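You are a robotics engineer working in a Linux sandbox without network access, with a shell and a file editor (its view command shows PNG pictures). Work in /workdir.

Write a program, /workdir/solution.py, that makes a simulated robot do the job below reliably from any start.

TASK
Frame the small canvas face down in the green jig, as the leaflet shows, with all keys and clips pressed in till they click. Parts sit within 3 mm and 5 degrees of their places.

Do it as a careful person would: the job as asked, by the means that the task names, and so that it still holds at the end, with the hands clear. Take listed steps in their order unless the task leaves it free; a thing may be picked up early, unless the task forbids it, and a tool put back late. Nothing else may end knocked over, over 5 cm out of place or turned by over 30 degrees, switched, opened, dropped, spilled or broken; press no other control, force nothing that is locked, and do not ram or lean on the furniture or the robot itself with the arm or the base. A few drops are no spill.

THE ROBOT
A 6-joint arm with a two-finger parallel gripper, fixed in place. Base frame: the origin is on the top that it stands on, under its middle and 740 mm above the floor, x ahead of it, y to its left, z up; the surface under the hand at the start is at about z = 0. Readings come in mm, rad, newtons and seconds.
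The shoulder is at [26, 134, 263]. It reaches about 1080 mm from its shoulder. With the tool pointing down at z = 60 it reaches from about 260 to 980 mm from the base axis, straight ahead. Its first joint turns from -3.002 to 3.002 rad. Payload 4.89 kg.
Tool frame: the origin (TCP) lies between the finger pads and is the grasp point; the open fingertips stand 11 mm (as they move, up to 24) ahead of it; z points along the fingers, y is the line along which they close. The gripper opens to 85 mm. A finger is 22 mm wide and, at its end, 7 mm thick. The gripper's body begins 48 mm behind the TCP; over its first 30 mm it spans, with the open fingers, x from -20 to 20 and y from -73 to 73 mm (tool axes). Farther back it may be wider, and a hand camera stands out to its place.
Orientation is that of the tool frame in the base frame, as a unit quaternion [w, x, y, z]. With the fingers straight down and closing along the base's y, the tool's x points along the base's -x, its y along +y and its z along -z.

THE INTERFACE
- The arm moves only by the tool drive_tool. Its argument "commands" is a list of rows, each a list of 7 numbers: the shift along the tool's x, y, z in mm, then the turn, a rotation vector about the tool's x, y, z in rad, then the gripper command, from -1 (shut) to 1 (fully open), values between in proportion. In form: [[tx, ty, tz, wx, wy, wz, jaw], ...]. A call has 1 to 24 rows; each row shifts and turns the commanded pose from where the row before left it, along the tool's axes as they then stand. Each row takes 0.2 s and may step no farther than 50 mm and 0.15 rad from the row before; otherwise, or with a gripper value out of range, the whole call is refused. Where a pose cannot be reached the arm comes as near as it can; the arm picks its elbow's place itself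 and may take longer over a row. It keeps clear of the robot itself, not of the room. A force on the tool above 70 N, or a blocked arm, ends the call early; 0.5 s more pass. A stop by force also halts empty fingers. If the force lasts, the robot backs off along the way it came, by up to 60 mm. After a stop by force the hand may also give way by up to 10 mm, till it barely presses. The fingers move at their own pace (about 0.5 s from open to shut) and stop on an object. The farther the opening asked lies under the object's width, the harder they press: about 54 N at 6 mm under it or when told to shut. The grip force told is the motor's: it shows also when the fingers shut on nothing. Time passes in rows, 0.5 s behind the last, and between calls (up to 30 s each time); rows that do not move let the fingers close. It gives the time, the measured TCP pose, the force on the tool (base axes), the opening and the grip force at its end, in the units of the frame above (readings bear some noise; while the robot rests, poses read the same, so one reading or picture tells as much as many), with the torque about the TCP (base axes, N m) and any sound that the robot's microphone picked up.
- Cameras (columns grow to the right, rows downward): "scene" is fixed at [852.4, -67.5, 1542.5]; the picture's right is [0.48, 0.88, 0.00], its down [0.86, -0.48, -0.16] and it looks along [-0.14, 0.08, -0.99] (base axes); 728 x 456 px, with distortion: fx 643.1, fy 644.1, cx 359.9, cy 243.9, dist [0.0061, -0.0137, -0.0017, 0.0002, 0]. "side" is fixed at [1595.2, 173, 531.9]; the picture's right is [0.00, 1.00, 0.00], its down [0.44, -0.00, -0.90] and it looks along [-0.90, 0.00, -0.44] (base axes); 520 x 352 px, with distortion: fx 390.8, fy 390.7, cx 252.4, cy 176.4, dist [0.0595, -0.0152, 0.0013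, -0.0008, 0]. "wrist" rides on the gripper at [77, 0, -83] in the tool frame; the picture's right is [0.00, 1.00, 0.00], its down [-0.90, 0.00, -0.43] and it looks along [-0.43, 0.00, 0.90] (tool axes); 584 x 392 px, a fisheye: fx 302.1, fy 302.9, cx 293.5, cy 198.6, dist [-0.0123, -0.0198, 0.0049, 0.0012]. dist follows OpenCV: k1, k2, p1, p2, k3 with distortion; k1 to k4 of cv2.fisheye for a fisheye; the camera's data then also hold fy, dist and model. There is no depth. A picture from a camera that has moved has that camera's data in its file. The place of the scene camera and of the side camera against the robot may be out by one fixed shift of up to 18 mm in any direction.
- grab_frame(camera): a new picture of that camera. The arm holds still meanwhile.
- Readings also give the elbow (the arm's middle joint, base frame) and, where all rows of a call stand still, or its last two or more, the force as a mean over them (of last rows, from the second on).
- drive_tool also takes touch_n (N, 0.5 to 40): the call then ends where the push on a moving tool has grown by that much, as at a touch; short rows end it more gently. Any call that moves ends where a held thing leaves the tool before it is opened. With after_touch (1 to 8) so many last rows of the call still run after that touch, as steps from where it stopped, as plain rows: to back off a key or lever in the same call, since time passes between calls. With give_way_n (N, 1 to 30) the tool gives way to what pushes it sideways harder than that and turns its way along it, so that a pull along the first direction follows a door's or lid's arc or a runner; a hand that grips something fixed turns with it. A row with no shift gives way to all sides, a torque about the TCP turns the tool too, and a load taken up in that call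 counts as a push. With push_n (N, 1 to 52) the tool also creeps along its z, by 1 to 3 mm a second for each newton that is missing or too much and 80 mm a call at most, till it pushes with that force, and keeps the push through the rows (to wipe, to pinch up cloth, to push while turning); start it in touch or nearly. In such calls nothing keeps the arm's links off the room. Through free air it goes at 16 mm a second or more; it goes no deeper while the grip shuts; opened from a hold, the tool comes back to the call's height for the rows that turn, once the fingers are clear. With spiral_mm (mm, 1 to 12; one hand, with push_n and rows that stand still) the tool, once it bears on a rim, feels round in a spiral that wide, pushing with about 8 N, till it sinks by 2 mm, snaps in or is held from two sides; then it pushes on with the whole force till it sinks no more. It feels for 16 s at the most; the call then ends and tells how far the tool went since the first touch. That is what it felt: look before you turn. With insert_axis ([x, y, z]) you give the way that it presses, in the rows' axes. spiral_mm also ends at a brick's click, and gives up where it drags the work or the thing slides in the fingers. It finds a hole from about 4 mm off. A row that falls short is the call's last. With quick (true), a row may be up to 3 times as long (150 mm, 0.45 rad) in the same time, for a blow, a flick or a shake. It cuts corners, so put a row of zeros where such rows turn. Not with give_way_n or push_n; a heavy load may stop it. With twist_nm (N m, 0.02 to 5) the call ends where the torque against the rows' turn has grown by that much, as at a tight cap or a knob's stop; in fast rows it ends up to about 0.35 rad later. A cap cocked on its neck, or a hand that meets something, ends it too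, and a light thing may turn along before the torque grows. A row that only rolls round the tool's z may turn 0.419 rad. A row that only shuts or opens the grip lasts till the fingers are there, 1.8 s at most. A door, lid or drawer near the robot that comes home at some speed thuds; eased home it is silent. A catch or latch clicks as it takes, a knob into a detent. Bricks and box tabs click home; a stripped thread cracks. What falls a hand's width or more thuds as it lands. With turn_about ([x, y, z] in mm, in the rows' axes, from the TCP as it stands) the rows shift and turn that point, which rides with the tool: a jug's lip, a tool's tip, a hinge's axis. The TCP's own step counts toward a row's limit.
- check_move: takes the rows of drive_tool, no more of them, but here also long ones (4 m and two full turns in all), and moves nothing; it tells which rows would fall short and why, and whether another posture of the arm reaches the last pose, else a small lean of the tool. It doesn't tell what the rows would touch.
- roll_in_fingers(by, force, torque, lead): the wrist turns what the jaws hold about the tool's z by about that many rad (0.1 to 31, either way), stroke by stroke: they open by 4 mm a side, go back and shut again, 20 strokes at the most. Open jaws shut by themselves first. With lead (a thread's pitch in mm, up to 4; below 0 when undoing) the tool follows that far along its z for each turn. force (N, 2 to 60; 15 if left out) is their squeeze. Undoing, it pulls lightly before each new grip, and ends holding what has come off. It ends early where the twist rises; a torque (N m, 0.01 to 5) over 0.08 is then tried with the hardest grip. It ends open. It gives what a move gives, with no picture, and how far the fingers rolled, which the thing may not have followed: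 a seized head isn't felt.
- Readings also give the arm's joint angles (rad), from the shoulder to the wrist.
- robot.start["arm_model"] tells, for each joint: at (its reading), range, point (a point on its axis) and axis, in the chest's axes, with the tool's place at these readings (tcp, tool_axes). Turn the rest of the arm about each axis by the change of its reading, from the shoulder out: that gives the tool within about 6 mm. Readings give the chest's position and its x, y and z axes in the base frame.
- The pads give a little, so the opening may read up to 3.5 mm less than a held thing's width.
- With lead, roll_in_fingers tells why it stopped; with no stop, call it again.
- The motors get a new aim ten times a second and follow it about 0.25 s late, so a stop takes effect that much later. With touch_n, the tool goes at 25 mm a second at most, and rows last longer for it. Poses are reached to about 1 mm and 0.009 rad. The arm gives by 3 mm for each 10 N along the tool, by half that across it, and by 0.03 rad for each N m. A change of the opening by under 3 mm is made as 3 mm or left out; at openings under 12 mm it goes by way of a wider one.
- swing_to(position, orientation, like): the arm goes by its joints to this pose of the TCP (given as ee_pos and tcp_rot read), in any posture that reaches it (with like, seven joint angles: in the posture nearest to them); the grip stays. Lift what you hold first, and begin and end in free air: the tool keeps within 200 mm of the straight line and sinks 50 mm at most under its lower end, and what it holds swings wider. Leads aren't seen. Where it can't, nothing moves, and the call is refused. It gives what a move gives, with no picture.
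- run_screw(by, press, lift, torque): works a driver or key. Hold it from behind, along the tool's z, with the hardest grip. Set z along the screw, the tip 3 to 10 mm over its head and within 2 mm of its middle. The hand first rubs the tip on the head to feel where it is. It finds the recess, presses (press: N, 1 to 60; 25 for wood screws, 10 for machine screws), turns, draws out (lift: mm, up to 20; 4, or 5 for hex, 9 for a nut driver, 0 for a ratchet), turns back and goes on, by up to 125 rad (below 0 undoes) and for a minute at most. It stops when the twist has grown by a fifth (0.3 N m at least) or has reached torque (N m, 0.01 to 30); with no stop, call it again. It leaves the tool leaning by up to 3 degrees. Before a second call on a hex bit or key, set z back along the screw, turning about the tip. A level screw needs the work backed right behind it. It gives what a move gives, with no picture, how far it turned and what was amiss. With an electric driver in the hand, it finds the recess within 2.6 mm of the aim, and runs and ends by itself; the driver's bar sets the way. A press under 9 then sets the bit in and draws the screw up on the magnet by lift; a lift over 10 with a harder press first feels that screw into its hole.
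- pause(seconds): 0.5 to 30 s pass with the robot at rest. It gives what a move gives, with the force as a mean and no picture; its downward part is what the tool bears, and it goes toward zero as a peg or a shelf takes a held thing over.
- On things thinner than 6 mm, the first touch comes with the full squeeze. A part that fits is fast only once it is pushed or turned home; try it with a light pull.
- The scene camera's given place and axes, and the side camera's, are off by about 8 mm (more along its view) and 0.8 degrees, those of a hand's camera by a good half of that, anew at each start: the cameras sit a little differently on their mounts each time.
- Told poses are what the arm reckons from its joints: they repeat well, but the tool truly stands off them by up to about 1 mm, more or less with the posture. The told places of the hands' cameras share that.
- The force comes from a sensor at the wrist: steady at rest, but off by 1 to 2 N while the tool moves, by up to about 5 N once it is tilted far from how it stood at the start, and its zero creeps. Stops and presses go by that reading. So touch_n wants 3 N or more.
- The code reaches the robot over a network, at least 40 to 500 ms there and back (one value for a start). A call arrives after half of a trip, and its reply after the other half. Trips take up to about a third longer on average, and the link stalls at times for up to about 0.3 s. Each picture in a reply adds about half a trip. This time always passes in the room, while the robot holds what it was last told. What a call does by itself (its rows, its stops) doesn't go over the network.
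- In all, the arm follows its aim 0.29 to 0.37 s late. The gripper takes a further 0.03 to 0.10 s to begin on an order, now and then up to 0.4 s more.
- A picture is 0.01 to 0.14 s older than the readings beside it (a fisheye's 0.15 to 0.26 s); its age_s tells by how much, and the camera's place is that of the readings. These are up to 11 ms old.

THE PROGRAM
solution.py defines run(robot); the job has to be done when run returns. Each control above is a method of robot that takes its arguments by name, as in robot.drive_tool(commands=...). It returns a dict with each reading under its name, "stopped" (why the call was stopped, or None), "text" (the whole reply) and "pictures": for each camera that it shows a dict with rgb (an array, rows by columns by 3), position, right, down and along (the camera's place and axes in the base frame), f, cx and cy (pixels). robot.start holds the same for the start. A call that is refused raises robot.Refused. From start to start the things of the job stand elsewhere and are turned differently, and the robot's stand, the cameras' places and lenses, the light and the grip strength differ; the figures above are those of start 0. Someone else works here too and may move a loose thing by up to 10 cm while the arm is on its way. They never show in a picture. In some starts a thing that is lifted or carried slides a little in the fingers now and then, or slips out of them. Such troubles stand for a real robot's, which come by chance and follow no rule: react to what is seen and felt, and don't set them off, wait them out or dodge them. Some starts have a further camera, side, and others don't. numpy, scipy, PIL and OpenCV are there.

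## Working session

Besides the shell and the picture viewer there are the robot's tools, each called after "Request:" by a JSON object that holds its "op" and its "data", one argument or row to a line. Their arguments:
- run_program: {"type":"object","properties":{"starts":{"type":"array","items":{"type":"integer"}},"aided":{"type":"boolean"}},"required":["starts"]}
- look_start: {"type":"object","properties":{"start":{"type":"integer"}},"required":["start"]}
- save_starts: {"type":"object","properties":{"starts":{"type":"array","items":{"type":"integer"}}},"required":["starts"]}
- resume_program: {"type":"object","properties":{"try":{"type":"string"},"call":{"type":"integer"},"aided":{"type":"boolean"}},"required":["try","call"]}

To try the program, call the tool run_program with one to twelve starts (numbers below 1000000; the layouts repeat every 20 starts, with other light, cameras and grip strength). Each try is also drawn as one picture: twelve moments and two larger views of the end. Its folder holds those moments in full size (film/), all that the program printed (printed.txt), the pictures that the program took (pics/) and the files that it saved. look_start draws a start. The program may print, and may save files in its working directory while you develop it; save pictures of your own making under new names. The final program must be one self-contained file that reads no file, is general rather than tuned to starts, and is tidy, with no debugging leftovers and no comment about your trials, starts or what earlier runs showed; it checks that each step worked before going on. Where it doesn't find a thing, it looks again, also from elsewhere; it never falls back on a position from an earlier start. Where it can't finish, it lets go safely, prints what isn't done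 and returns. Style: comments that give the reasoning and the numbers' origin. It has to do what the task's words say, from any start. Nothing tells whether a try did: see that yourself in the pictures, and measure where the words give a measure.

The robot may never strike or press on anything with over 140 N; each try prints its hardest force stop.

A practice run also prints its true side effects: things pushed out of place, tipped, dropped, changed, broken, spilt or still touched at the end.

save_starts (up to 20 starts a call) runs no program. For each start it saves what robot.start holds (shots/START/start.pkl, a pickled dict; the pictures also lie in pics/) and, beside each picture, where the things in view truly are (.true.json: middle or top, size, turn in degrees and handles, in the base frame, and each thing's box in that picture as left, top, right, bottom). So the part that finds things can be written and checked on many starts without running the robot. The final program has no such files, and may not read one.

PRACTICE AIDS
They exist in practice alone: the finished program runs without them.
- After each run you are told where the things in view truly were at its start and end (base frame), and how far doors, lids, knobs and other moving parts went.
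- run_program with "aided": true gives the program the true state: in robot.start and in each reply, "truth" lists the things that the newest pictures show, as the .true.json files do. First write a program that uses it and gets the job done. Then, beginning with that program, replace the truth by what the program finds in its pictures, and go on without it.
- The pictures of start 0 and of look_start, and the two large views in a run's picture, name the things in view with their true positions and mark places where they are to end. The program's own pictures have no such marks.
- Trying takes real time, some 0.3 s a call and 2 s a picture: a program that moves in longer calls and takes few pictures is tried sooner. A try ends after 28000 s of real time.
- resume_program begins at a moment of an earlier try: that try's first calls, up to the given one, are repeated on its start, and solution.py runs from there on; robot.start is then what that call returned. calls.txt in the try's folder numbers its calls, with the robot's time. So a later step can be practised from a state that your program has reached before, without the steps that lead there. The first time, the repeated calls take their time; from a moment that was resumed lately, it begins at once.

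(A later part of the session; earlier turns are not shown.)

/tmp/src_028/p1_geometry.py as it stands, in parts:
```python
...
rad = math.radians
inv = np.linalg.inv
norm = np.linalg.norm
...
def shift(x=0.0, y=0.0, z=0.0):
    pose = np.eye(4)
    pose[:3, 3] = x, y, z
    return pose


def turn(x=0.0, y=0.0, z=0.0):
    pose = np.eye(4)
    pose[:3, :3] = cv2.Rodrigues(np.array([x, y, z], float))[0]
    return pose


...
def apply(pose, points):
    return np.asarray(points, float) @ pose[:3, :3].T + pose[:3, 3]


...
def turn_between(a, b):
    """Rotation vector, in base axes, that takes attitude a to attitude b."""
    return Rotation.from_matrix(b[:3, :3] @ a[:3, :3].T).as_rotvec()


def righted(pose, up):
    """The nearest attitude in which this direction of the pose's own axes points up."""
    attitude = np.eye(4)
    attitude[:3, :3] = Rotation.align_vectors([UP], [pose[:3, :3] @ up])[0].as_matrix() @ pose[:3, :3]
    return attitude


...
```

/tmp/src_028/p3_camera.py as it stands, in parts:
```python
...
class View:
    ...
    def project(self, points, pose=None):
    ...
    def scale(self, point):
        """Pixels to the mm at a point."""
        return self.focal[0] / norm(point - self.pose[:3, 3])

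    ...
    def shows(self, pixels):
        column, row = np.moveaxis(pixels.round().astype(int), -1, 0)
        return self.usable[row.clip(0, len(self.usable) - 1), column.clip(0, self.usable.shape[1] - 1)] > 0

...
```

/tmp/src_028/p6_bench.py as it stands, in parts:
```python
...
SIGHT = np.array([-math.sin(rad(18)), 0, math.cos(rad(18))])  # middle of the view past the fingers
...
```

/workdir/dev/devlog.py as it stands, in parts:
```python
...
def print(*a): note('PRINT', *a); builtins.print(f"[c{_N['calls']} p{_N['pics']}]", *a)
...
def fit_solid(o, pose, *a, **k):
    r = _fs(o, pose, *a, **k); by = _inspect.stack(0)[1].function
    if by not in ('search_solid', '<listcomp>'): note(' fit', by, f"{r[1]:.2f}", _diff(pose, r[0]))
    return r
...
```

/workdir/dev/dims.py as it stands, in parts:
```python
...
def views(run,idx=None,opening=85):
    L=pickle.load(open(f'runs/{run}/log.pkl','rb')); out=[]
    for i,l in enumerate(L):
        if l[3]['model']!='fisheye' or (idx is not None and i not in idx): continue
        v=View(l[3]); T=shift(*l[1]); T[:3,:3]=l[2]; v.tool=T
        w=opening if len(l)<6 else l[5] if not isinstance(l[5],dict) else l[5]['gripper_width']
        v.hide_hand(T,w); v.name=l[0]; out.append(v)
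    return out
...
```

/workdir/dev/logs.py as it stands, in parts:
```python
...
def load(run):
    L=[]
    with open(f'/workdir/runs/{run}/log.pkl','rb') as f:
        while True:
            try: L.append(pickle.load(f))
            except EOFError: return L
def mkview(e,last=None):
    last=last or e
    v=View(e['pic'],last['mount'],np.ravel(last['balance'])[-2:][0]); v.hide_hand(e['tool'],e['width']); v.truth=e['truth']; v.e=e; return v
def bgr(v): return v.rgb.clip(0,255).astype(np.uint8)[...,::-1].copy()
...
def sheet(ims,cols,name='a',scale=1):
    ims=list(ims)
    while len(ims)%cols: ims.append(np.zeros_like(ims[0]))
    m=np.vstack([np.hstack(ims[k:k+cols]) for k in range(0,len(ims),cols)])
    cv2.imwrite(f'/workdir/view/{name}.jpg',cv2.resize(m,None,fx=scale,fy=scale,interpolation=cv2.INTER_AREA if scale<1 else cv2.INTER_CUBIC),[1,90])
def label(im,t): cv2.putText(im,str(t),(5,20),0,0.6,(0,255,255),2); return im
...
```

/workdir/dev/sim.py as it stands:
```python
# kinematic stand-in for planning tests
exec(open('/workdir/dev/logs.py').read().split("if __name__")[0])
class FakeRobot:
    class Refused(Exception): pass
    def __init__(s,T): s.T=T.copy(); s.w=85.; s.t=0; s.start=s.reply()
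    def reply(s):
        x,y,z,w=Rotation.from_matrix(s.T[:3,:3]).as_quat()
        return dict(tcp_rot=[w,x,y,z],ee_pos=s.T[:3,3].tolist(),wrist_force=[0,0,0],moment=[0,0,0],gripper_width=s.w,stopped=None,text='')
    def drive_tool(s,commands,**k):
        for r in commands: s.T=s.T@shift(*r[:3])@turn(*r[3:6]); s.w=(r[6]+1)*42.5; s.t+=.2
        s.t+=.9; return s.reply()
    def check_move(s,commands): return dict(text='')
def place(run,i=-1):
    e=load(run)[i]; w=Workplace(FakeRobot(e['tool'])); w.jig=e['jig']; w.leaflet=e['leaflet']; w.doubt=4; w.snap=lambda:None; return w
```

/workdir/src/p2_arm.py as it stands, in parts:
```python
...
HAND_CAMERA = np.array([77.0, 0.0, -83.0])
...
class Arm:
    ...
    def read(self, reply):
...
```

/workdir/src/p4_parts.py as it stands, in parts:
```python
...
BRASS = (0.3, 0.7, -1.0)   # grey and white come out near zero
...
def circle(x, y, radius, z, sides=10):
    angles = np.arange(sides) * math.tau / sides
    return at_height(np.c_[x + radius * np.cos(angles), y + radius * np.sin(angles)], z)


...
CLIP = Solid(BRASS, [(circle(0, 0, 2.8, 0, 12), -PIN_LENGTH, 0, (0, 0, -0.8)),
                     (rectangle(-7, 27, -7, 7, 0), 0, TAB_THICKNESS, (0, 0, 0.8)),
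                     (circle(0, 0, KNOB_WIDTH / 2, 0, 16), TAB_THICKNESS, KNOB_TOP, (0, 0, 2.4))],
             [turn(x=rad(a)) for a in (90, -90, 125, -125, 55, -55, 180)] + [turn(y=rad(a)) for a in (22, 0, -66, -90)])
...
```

View /workdir/view/a.jpg

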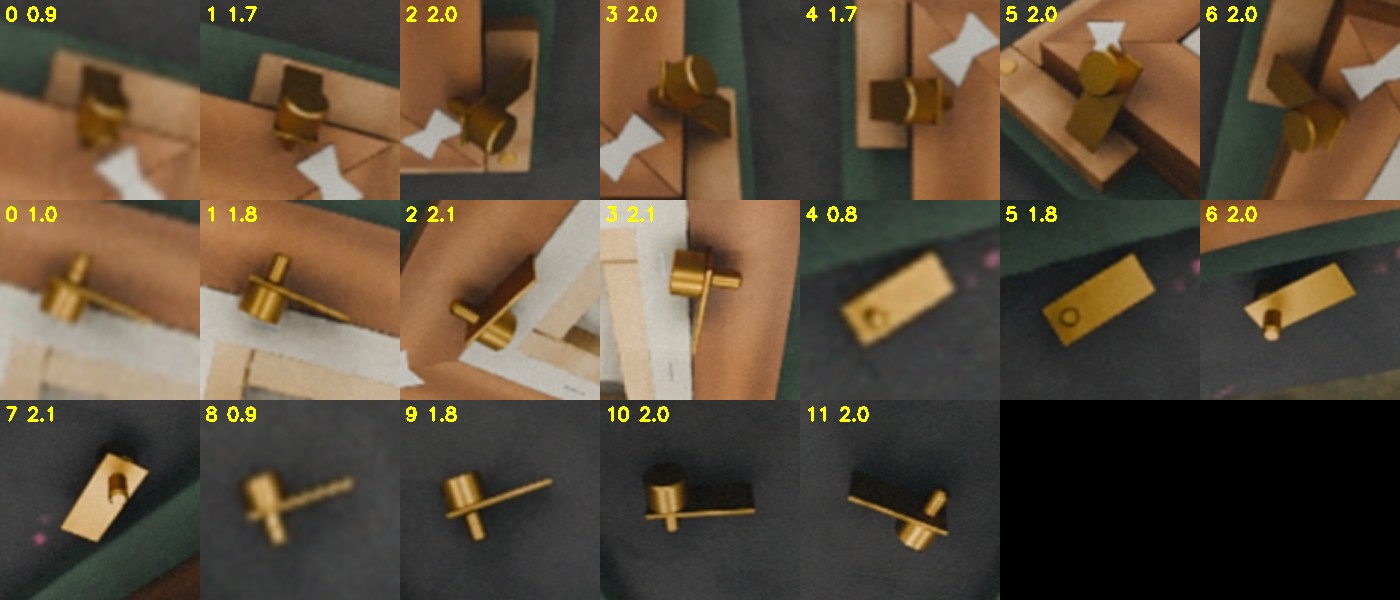

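```bash
cd /workdir; export OMP_NUM_THREADS=1 OPENBLAS_NUM_THREADS=1; cat > dev/edge.py <<'EOF'
def draw4(self, view, pose, origin, size):
    eye = apply(inv(pose), view.pose[:3, 3])
    pixels = (((view.project(apply(pose, self.corners)) - origin) * 3 + 1) * 16).round().astype(np.int32)
    normals = self.normals @ pose[:3, :3].T
    light = normals[:, 2].clip(0) * 255
    facing = np.sum((eye - self.on_face) * self.normals, 1) > 0
    layers = np.zeros((3 * size, 3 * size, 4), np.uint8)
    for prism in np.argsort(-norm(self.anchors - eye, axis=1)):
        for (k, face), shown, shade, own in zip(self.faces, facing, light, self.normals):
            if k == prism and shown:
                cv2.fillConvexPoly(layers, pixels[face], (255, shade, 255 * abs(own[2]), 255 * (k % 2) * (self is CLIP)), shift=4)
    small = cv2.resize(layers, (size, size), interpolation=cv2.INTER_AREA)
    return cv2.GaussianBlur(small.astype(np.float32) / 255, (0, 0), 1.1)

def edge_field(image, floor):
    dx, dy = (cv2.Sobel(image, cv2.CV_32F, *d, scale=1 / 8) for d in ((1, 0), (0, 1)))
    xx, yy, xy = (np.einsum("ijk,ijk->ij", a, b) for a, b in ((dx, dx), (dy, dy), (dx, dy)))
    return np.dstack([xx - yy, 2 * xy]) / (cv2.GaussianBlur(xx + yy, (0, 0), 1.5) + floor ** 2)[..., None]

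FLOOR, MFLOOR = 0.03, 0.15
class EdgePatch:
    def __init__(self, view, solid, point, radius):
        self.view, self.solid = view, solid
        self.size = 2 * math.ceil(radius * view.scale(point)) + 1
        self.origin = view.project(point).round() - self.size // 2
        pixels = self.origin + np.dstack(np.meshgrid(*[np.arange(self.size)] * 2))
        rgb = cv2.remap(view.rgb, pixels.astype(np.float32), None, cv2.INTER_NEAREST, borderMode=cv2.BORDER_REPLICATE)
        self.usable = view.shows(pixels)
        self.image = edge_field(np.log(cv2.GaussianBlur(rgb, (0, 0), 0.7) + 20), FLOOR) * self.usable[..., None]
    def draw(self, pose, margin=0):
        return edge_field(draw4(self.solid, self.view, pose, self.origin + margin, self.size - 2 * margin), MFLOOR)
    def near(self, pose, margin=2.0):
        cover = (self.solid.draw(self.view, pose, self.origin, self.size)[..., 0] < 0.3).astype(np.uint8)
        return self.usable & (cv2.distanceTransform(cover, cv2.DIST_L2, 3) < margin * self.view.scale(pose[:3, 3]) + 1)
    def misses(self, pose, pixels):
        wanted, drawn = self.image[pixels].ravel(), self.draw(pose)[pixels].ravel()
        return (wanted - drawn * max(wanted @ drawn, 0) / (drawn @ drawn + 1e-6)) / (norm(wanted) + 1e-6)

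def fit_edges(solid, pose, views, leeway, rounds=6):
    global Patch
    kept, Patch = Patch, EdgePatch
    try: return fit_solid(solid, pose, views, leeway, rounds)
    finally: Patch = kept

def fib(n):
    k = np.arange(n) + .5; z = 1 - 2 * k / n; a = k * 2.39996
    return np.c_[np.sqrt(1 - z * z) * np.cos(a), np.sqrt(1 - z * z) * np.sin(a), z]
ALL = [righted(np.eye(4), up) for up in fib(40)]

def search_edges(solid, point, view, attitudes, reach=12.0, keep=10):
    wide = EdgePatch(view, solid, point, 22 + reach); s = view.scale(point)
    margin = round(reach * s)
    along_ground = inv((view.project(point + np.eye(3)[:2]) - view.project(point)).T)
    image = cv2.GaussianBlur(wide.image, (0, 0), 0.7 * s)
    found = []
    for attitude in attitudes:
        tries = []
        for yaw in np.arange(0, math.tau, rad(15)):
            pose = shift(*point) @ turn(z=yaw) @ attitude @ shift(*-solid.middle)
            look = cv2.GaussianBlur(wide.draw(pose, margin), (0, 0), 0.5 * s)
            _, score, _, spot = cv2.minMaxLoc(cv2.matchTemplate(image, look / norm(look), cv2.TM_CCORR))
            tries.append((score, shift(*along_ground @ (np.array(spot) - margin)) @ pose))
        found += sorted(tries, key=lambda t: -t[0])[:2]
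    found.sort(key=lambda t: -t[0])
    return found[:keep]

def fit_two(solid, point, views, attitudes, keep=12):
    fits = []
    for score, guess in search_edges(solid, point, views[0], attitudes, keep=keep):
        guess, m1 = fit_edges(solid, guess, views[:1], (3, 3, 0, .3, .3, .3), 4)
        sight = apply(guess, solid.middle) - views[0].pose[:3, 3]
        patch = EdgePatch(views[1], solid, apply(guess, solid.middle), 44)
        slid = [shift(*sight * height / sight[2]) @ guess for height in np.arange(-20, 21, 1.5)]
        guess = max(slid, key=lambda pose: np.sum(patch.image * patch.draw(pose)))
        fits.append(fit_edges(solid, guess, views, (3, 3, 3, 0.25, 0.25, 0.25), 8))
    return sorted(fits, key=lambda fit: -fit[1])

def overlay(v, solid, pose, P, t, size=200):
    k = 2 * int(30 * v.scale(P)); o = (v.project(P) - k / 2).round()
    im = cv2.resize(cv2.getRectSubPix(bgr(v), (k, k), tuple(map(float, o + (k - 1) / 2))), (size, size), interpolation=cv2.INTER_CUBIC)
    if pose is not None:
        for q in (v.project(apply(pose, solid.corners)) - o + .5) * size / k - .5: cv2.circle(im, tuple(int(x) for x in q.round()), 1, (255, 0, 255), -1)
    return label(im, t)
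EOF
cat > /tmp/c2.py <<'EOF'
exec(open('dev/sim.py').read()); exec(open('dev/edge.py').read())
from multiprocessing import Pool
CASES=[('019_start7',73,74,(173,744,17)),('019_start7',87,74,(173,744,17)),('019_start12',112,113,(288,276,47)),('031_start12',1,2,None),('031_start12',1,3,None),('031_start12',4,5,None),('031_start12',5,6,None),('032_start0',1,2,None),('032_start0',1,3,None),('032_start0',5,6,None),('032_start0',5,7,None),('032_start0',9,10,None)]
def one(c):
    run,i,j,P=c; L=load(run); a,b=mkview(L[i]),mkview(L[j]); t0=time.time()
    if P is None: P=min((t['centre'] for t in a.truth if t['name']=='canvas clip'),key=lambda p:norm(a.project(np.array(p))-a.project(apply(a.e['tool'],HAND_CAMERA+160*SIGHT))))
    P=np.array(P,float); tr=min(a.truth,key=lambda t:norm(t['centre']-P))
    fits=fit_two(CLIP,P+[4,-3,5],[a,b],CLIP.attitudes+ALL)
    pose,m=fits[0]
    other=[f for f in fits if norm(turn_between(f[0],pose))>.5]
    print(c[:3],f"{time.time()-t0:.0f}s m {m:.2f} n {sum(f[1]>m-.03 for f in fits)} other {other[0][1] if other else 0:.2f}",(apply(pose,CLIP.middle)-P).round(1),round(math.degrees(math.acos(pose[2,2]))),tr['tilt'],flush=True)
    return [overlay(v,CLIP,pose,P,f"{m:.2f}") for v in (a,b)]
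cv2.setNumThreads(1)
with Pool(2) as p: sheet(sum(p.map(one,CASES),[]),8)
EOF
python3 /tmp/c2.py
```

```text
('019_start12', 112, 113) 8s m 0.42 n 1 other 0.23 [-0.5 -0.1 -0.8] 176 180
('019_start7', 73, 74) 10s m 0.46 n 2 other 0.26 [-0.6 -0.2  0.1] 6 5
('031_start12', 1, 2) 6s m 0.13 n 11 other 0.13 [10.3  3.   8. ] 7 50
('031_start12', 1, 3) 6s m 0.17 n 3 other 0.15 [ 11.3   5.9 -14.8] 14 50
('019_start7', 87, 74) 10s m 0.44 n 3 other 0.24 [-0.4 -0.1  0.4] 6 5
('031_start12', 4, 5) 7s m 0.17 n 3 other 0.15 [ 9.8 -2.7 -7.2] 95 51
('031_start12', 5, 6) 9s m 0.30 n 2 other 0.12 [-0.2 -0.9 -0.3] 52 51
('032_start0', 1, 3) 7s m 0.28 n 3 other 0.21 [-0.3  0.2  1.9] 91 91
('032_start0', 1, 2) 8s m 0.35 n 1 other 0.20 [-0.5  0.   0.4] 89 91
('032_start0', 5, 6) 9s m 0.67 n 4 other 0.41 [-0.3 -0.1 -0.4] 179 180
('032_start0', 5, 7) 8s m 0.70 n 4 other 0.49 [-0.6 -0.2  0.1] 179 180
('032_start0', 9, 10) 6s m 0.43 n 3 other 0.27 [-0.4  0.5  0.4] 91 90
```

View /workdir/view/a.jpg

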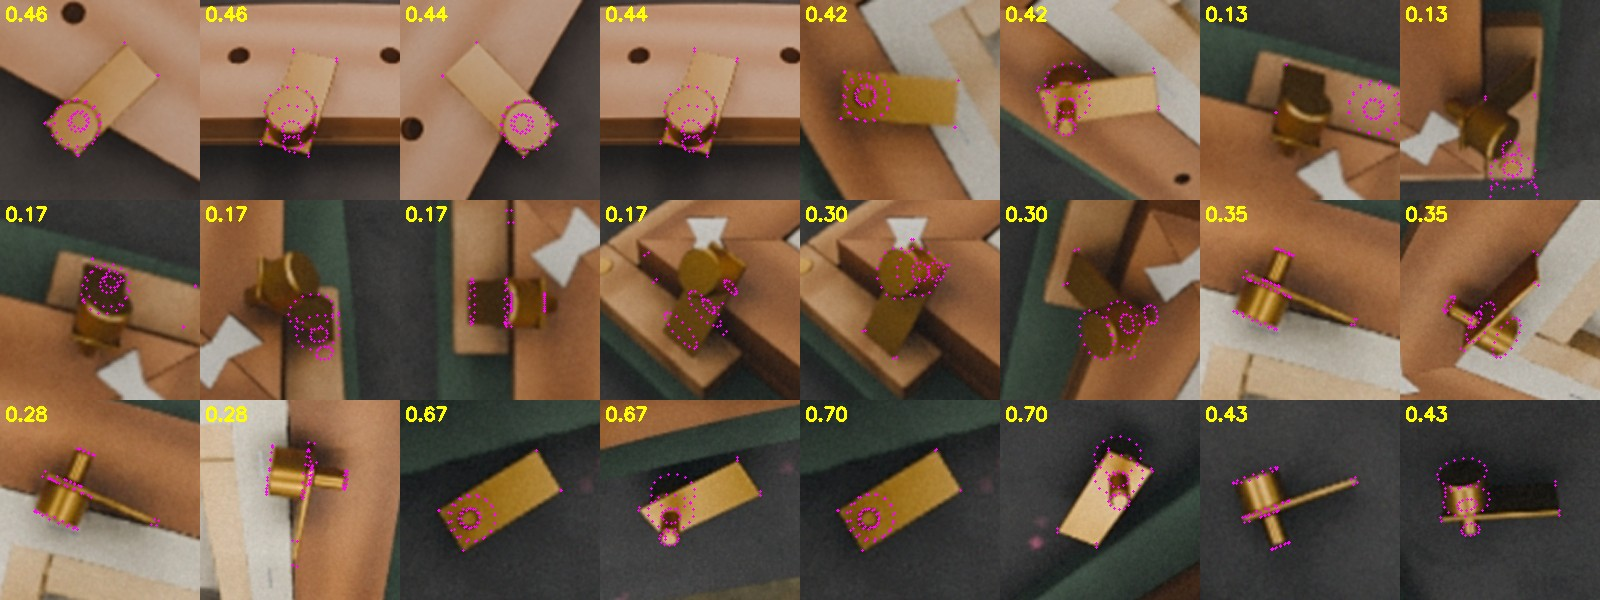

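```bash
cd /workdir; export OMP_NUM_THREADS=1 OPENBLAS_NUM_THREADS=1; cat > /tmp/c3.py <<'EOF'
exec(open('dev/sim.py').read()); exec(open('dev/edge.py').read())
C=[('019_start7',73,(173,744,17)),('019_start7',87,(173,744,17)),('019_start12',113,(288,276,47)),('031_start12',0,(437,560,37)),('031_start12',1,(437,560,37)),('031_start12',2,(437,560,37)),('031_start12',6,(437,558,37)),('032_start0',2,None),('032_start0',6,None),('032_start0',10,None)]
rows=[[],[],[],[]]
for run,i,P in C:
    v=mkview(load(run)[i])
    if P is None: P=min((t['centre'] for t in v.truth if t['name']=='canvas clip'),key=lambda p:norm(v.project(np.array(p))-v.project(apply(v.e['tool'],HAND_CAMERA+160*SIGHT))))
    P=np.array(P,float); k=int(80*v.scale(P))
    rgb=cv2.GaussianBlur(cv2.getRectSubPix(v.rgb,(k,k),tuple(map(float,v.project(P)))),(0,0),.7)
    r,g,b=np.moveaxis(rgb,-1,0); R,G,B=np.log(np.array([r,g,b])+10)
    fs=[rgb[...,::-1],(rgb@np.float32(BRASS))*2+20,np.minimum(-.69*r+1.69*g-b,.5*(r-b))*4+60,np.minimum(G-B+1.2*(G-R),.8*(R-B))*250+60]
    for row,f in zip(rows,fs):
        f=f.clip(0,255).astype(np.uint8); row.append(cv2.resize(f if f.ndim==3 else np.dstack([f]*3),(160,160),interpolation=cv2.INTER_CUBIC))
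sheet(sum(rows,[]),len(C))
EOF
python3 /tmp/c3.py
```

```text
(no output)
```

View /workdir/view/a.jpg

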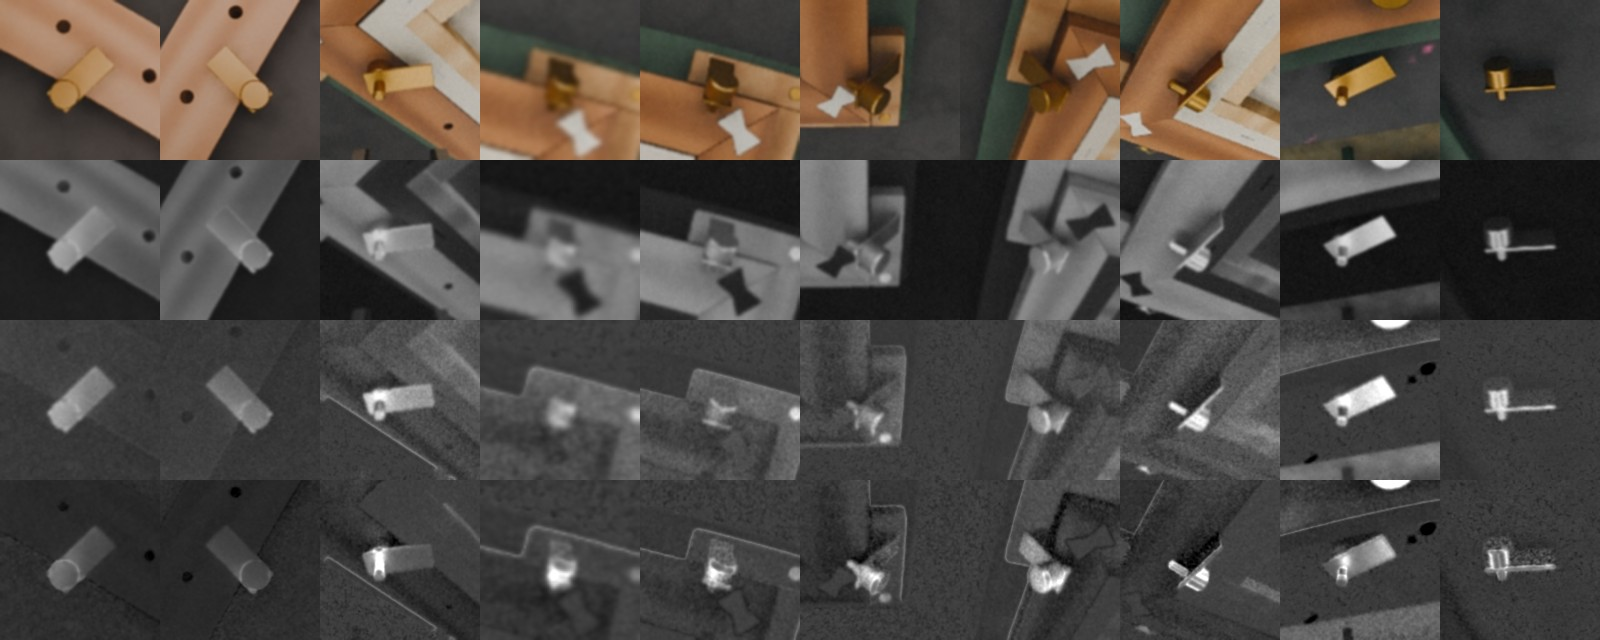

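```bash
cd /workdir; ls; wc -l src/*; cat /tmp/c3.py
```

```text
__pycache__
dev
pics
runs
shots
solution.py
src
start0
view
   105 src/p1_geometry.py
   224 src/p2_arm.py
   171 src/p3_camera.py
   241 src/p4_parts.py
   239 src/p5_finding.py
   330 src/p6_bench.py
   108 src/p7_grasps.py
   407 src/p8_handling.py
   391 src/p9_job.py
  2216 total
exec(open('dev/sim.py').read()); exec(open('dev/edge.py').read())
C=[('019_start7',73,(173,744,17)),('019_start7',87,(173,744,17)),('019_start12',113,(288,276,47)),('031_start12',0,(437,560,37)),('031_start12',1,(437,560,37)),('031_start12',2,(437,560,37)),('031_start12',6,(437,558,37)),('032_start0',2,None),('032_start0',6,None),('032_start0',10,None)]
rows=[[],[],[],[]]
for run,i,P in C:
    v=mkview(load(run)[i])
    if P is None: P=min((t['centre'] for t in v.truth if t['name']=='canvas clip'),key=lambda p:norm(v.project(np.array(p))-v.project(apply(v.e['tool'],HAND_CAMERA+160*SIGHT))))
    P=np.array(P,float); k=int(80*v.scale(P))
    rgb=cv2.GaussianBlur(cv2.getRectSubPix(v.rgb,(k,k),tuple(map(float,v.project(P)))),(0,0),.7)
    r,g,b=np.moveaxis(rgb,-1,0); R,G,B=np.log(np.array([r,g,b])+10)
    fs=[rgb[...,::-1],(rgb@np.float32(BRASS))*2+20,np.minimum(-.69*r+1.69*g-b,.5*(r-b))*4+60,np.minimum(G-B+1.2*(G-R),.8*(R-B))*250+60]
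    for row,f in zip(rows,fs):
        f=f.clip(0,255).astype(np.uint8); row.append(cv2.resize(f if f.ndim==3 else np.dstack([f]*3),(160,160),interpolation=cv2.INTER_CUBIC))
sheet(sum(rows,[]),len(C))
```

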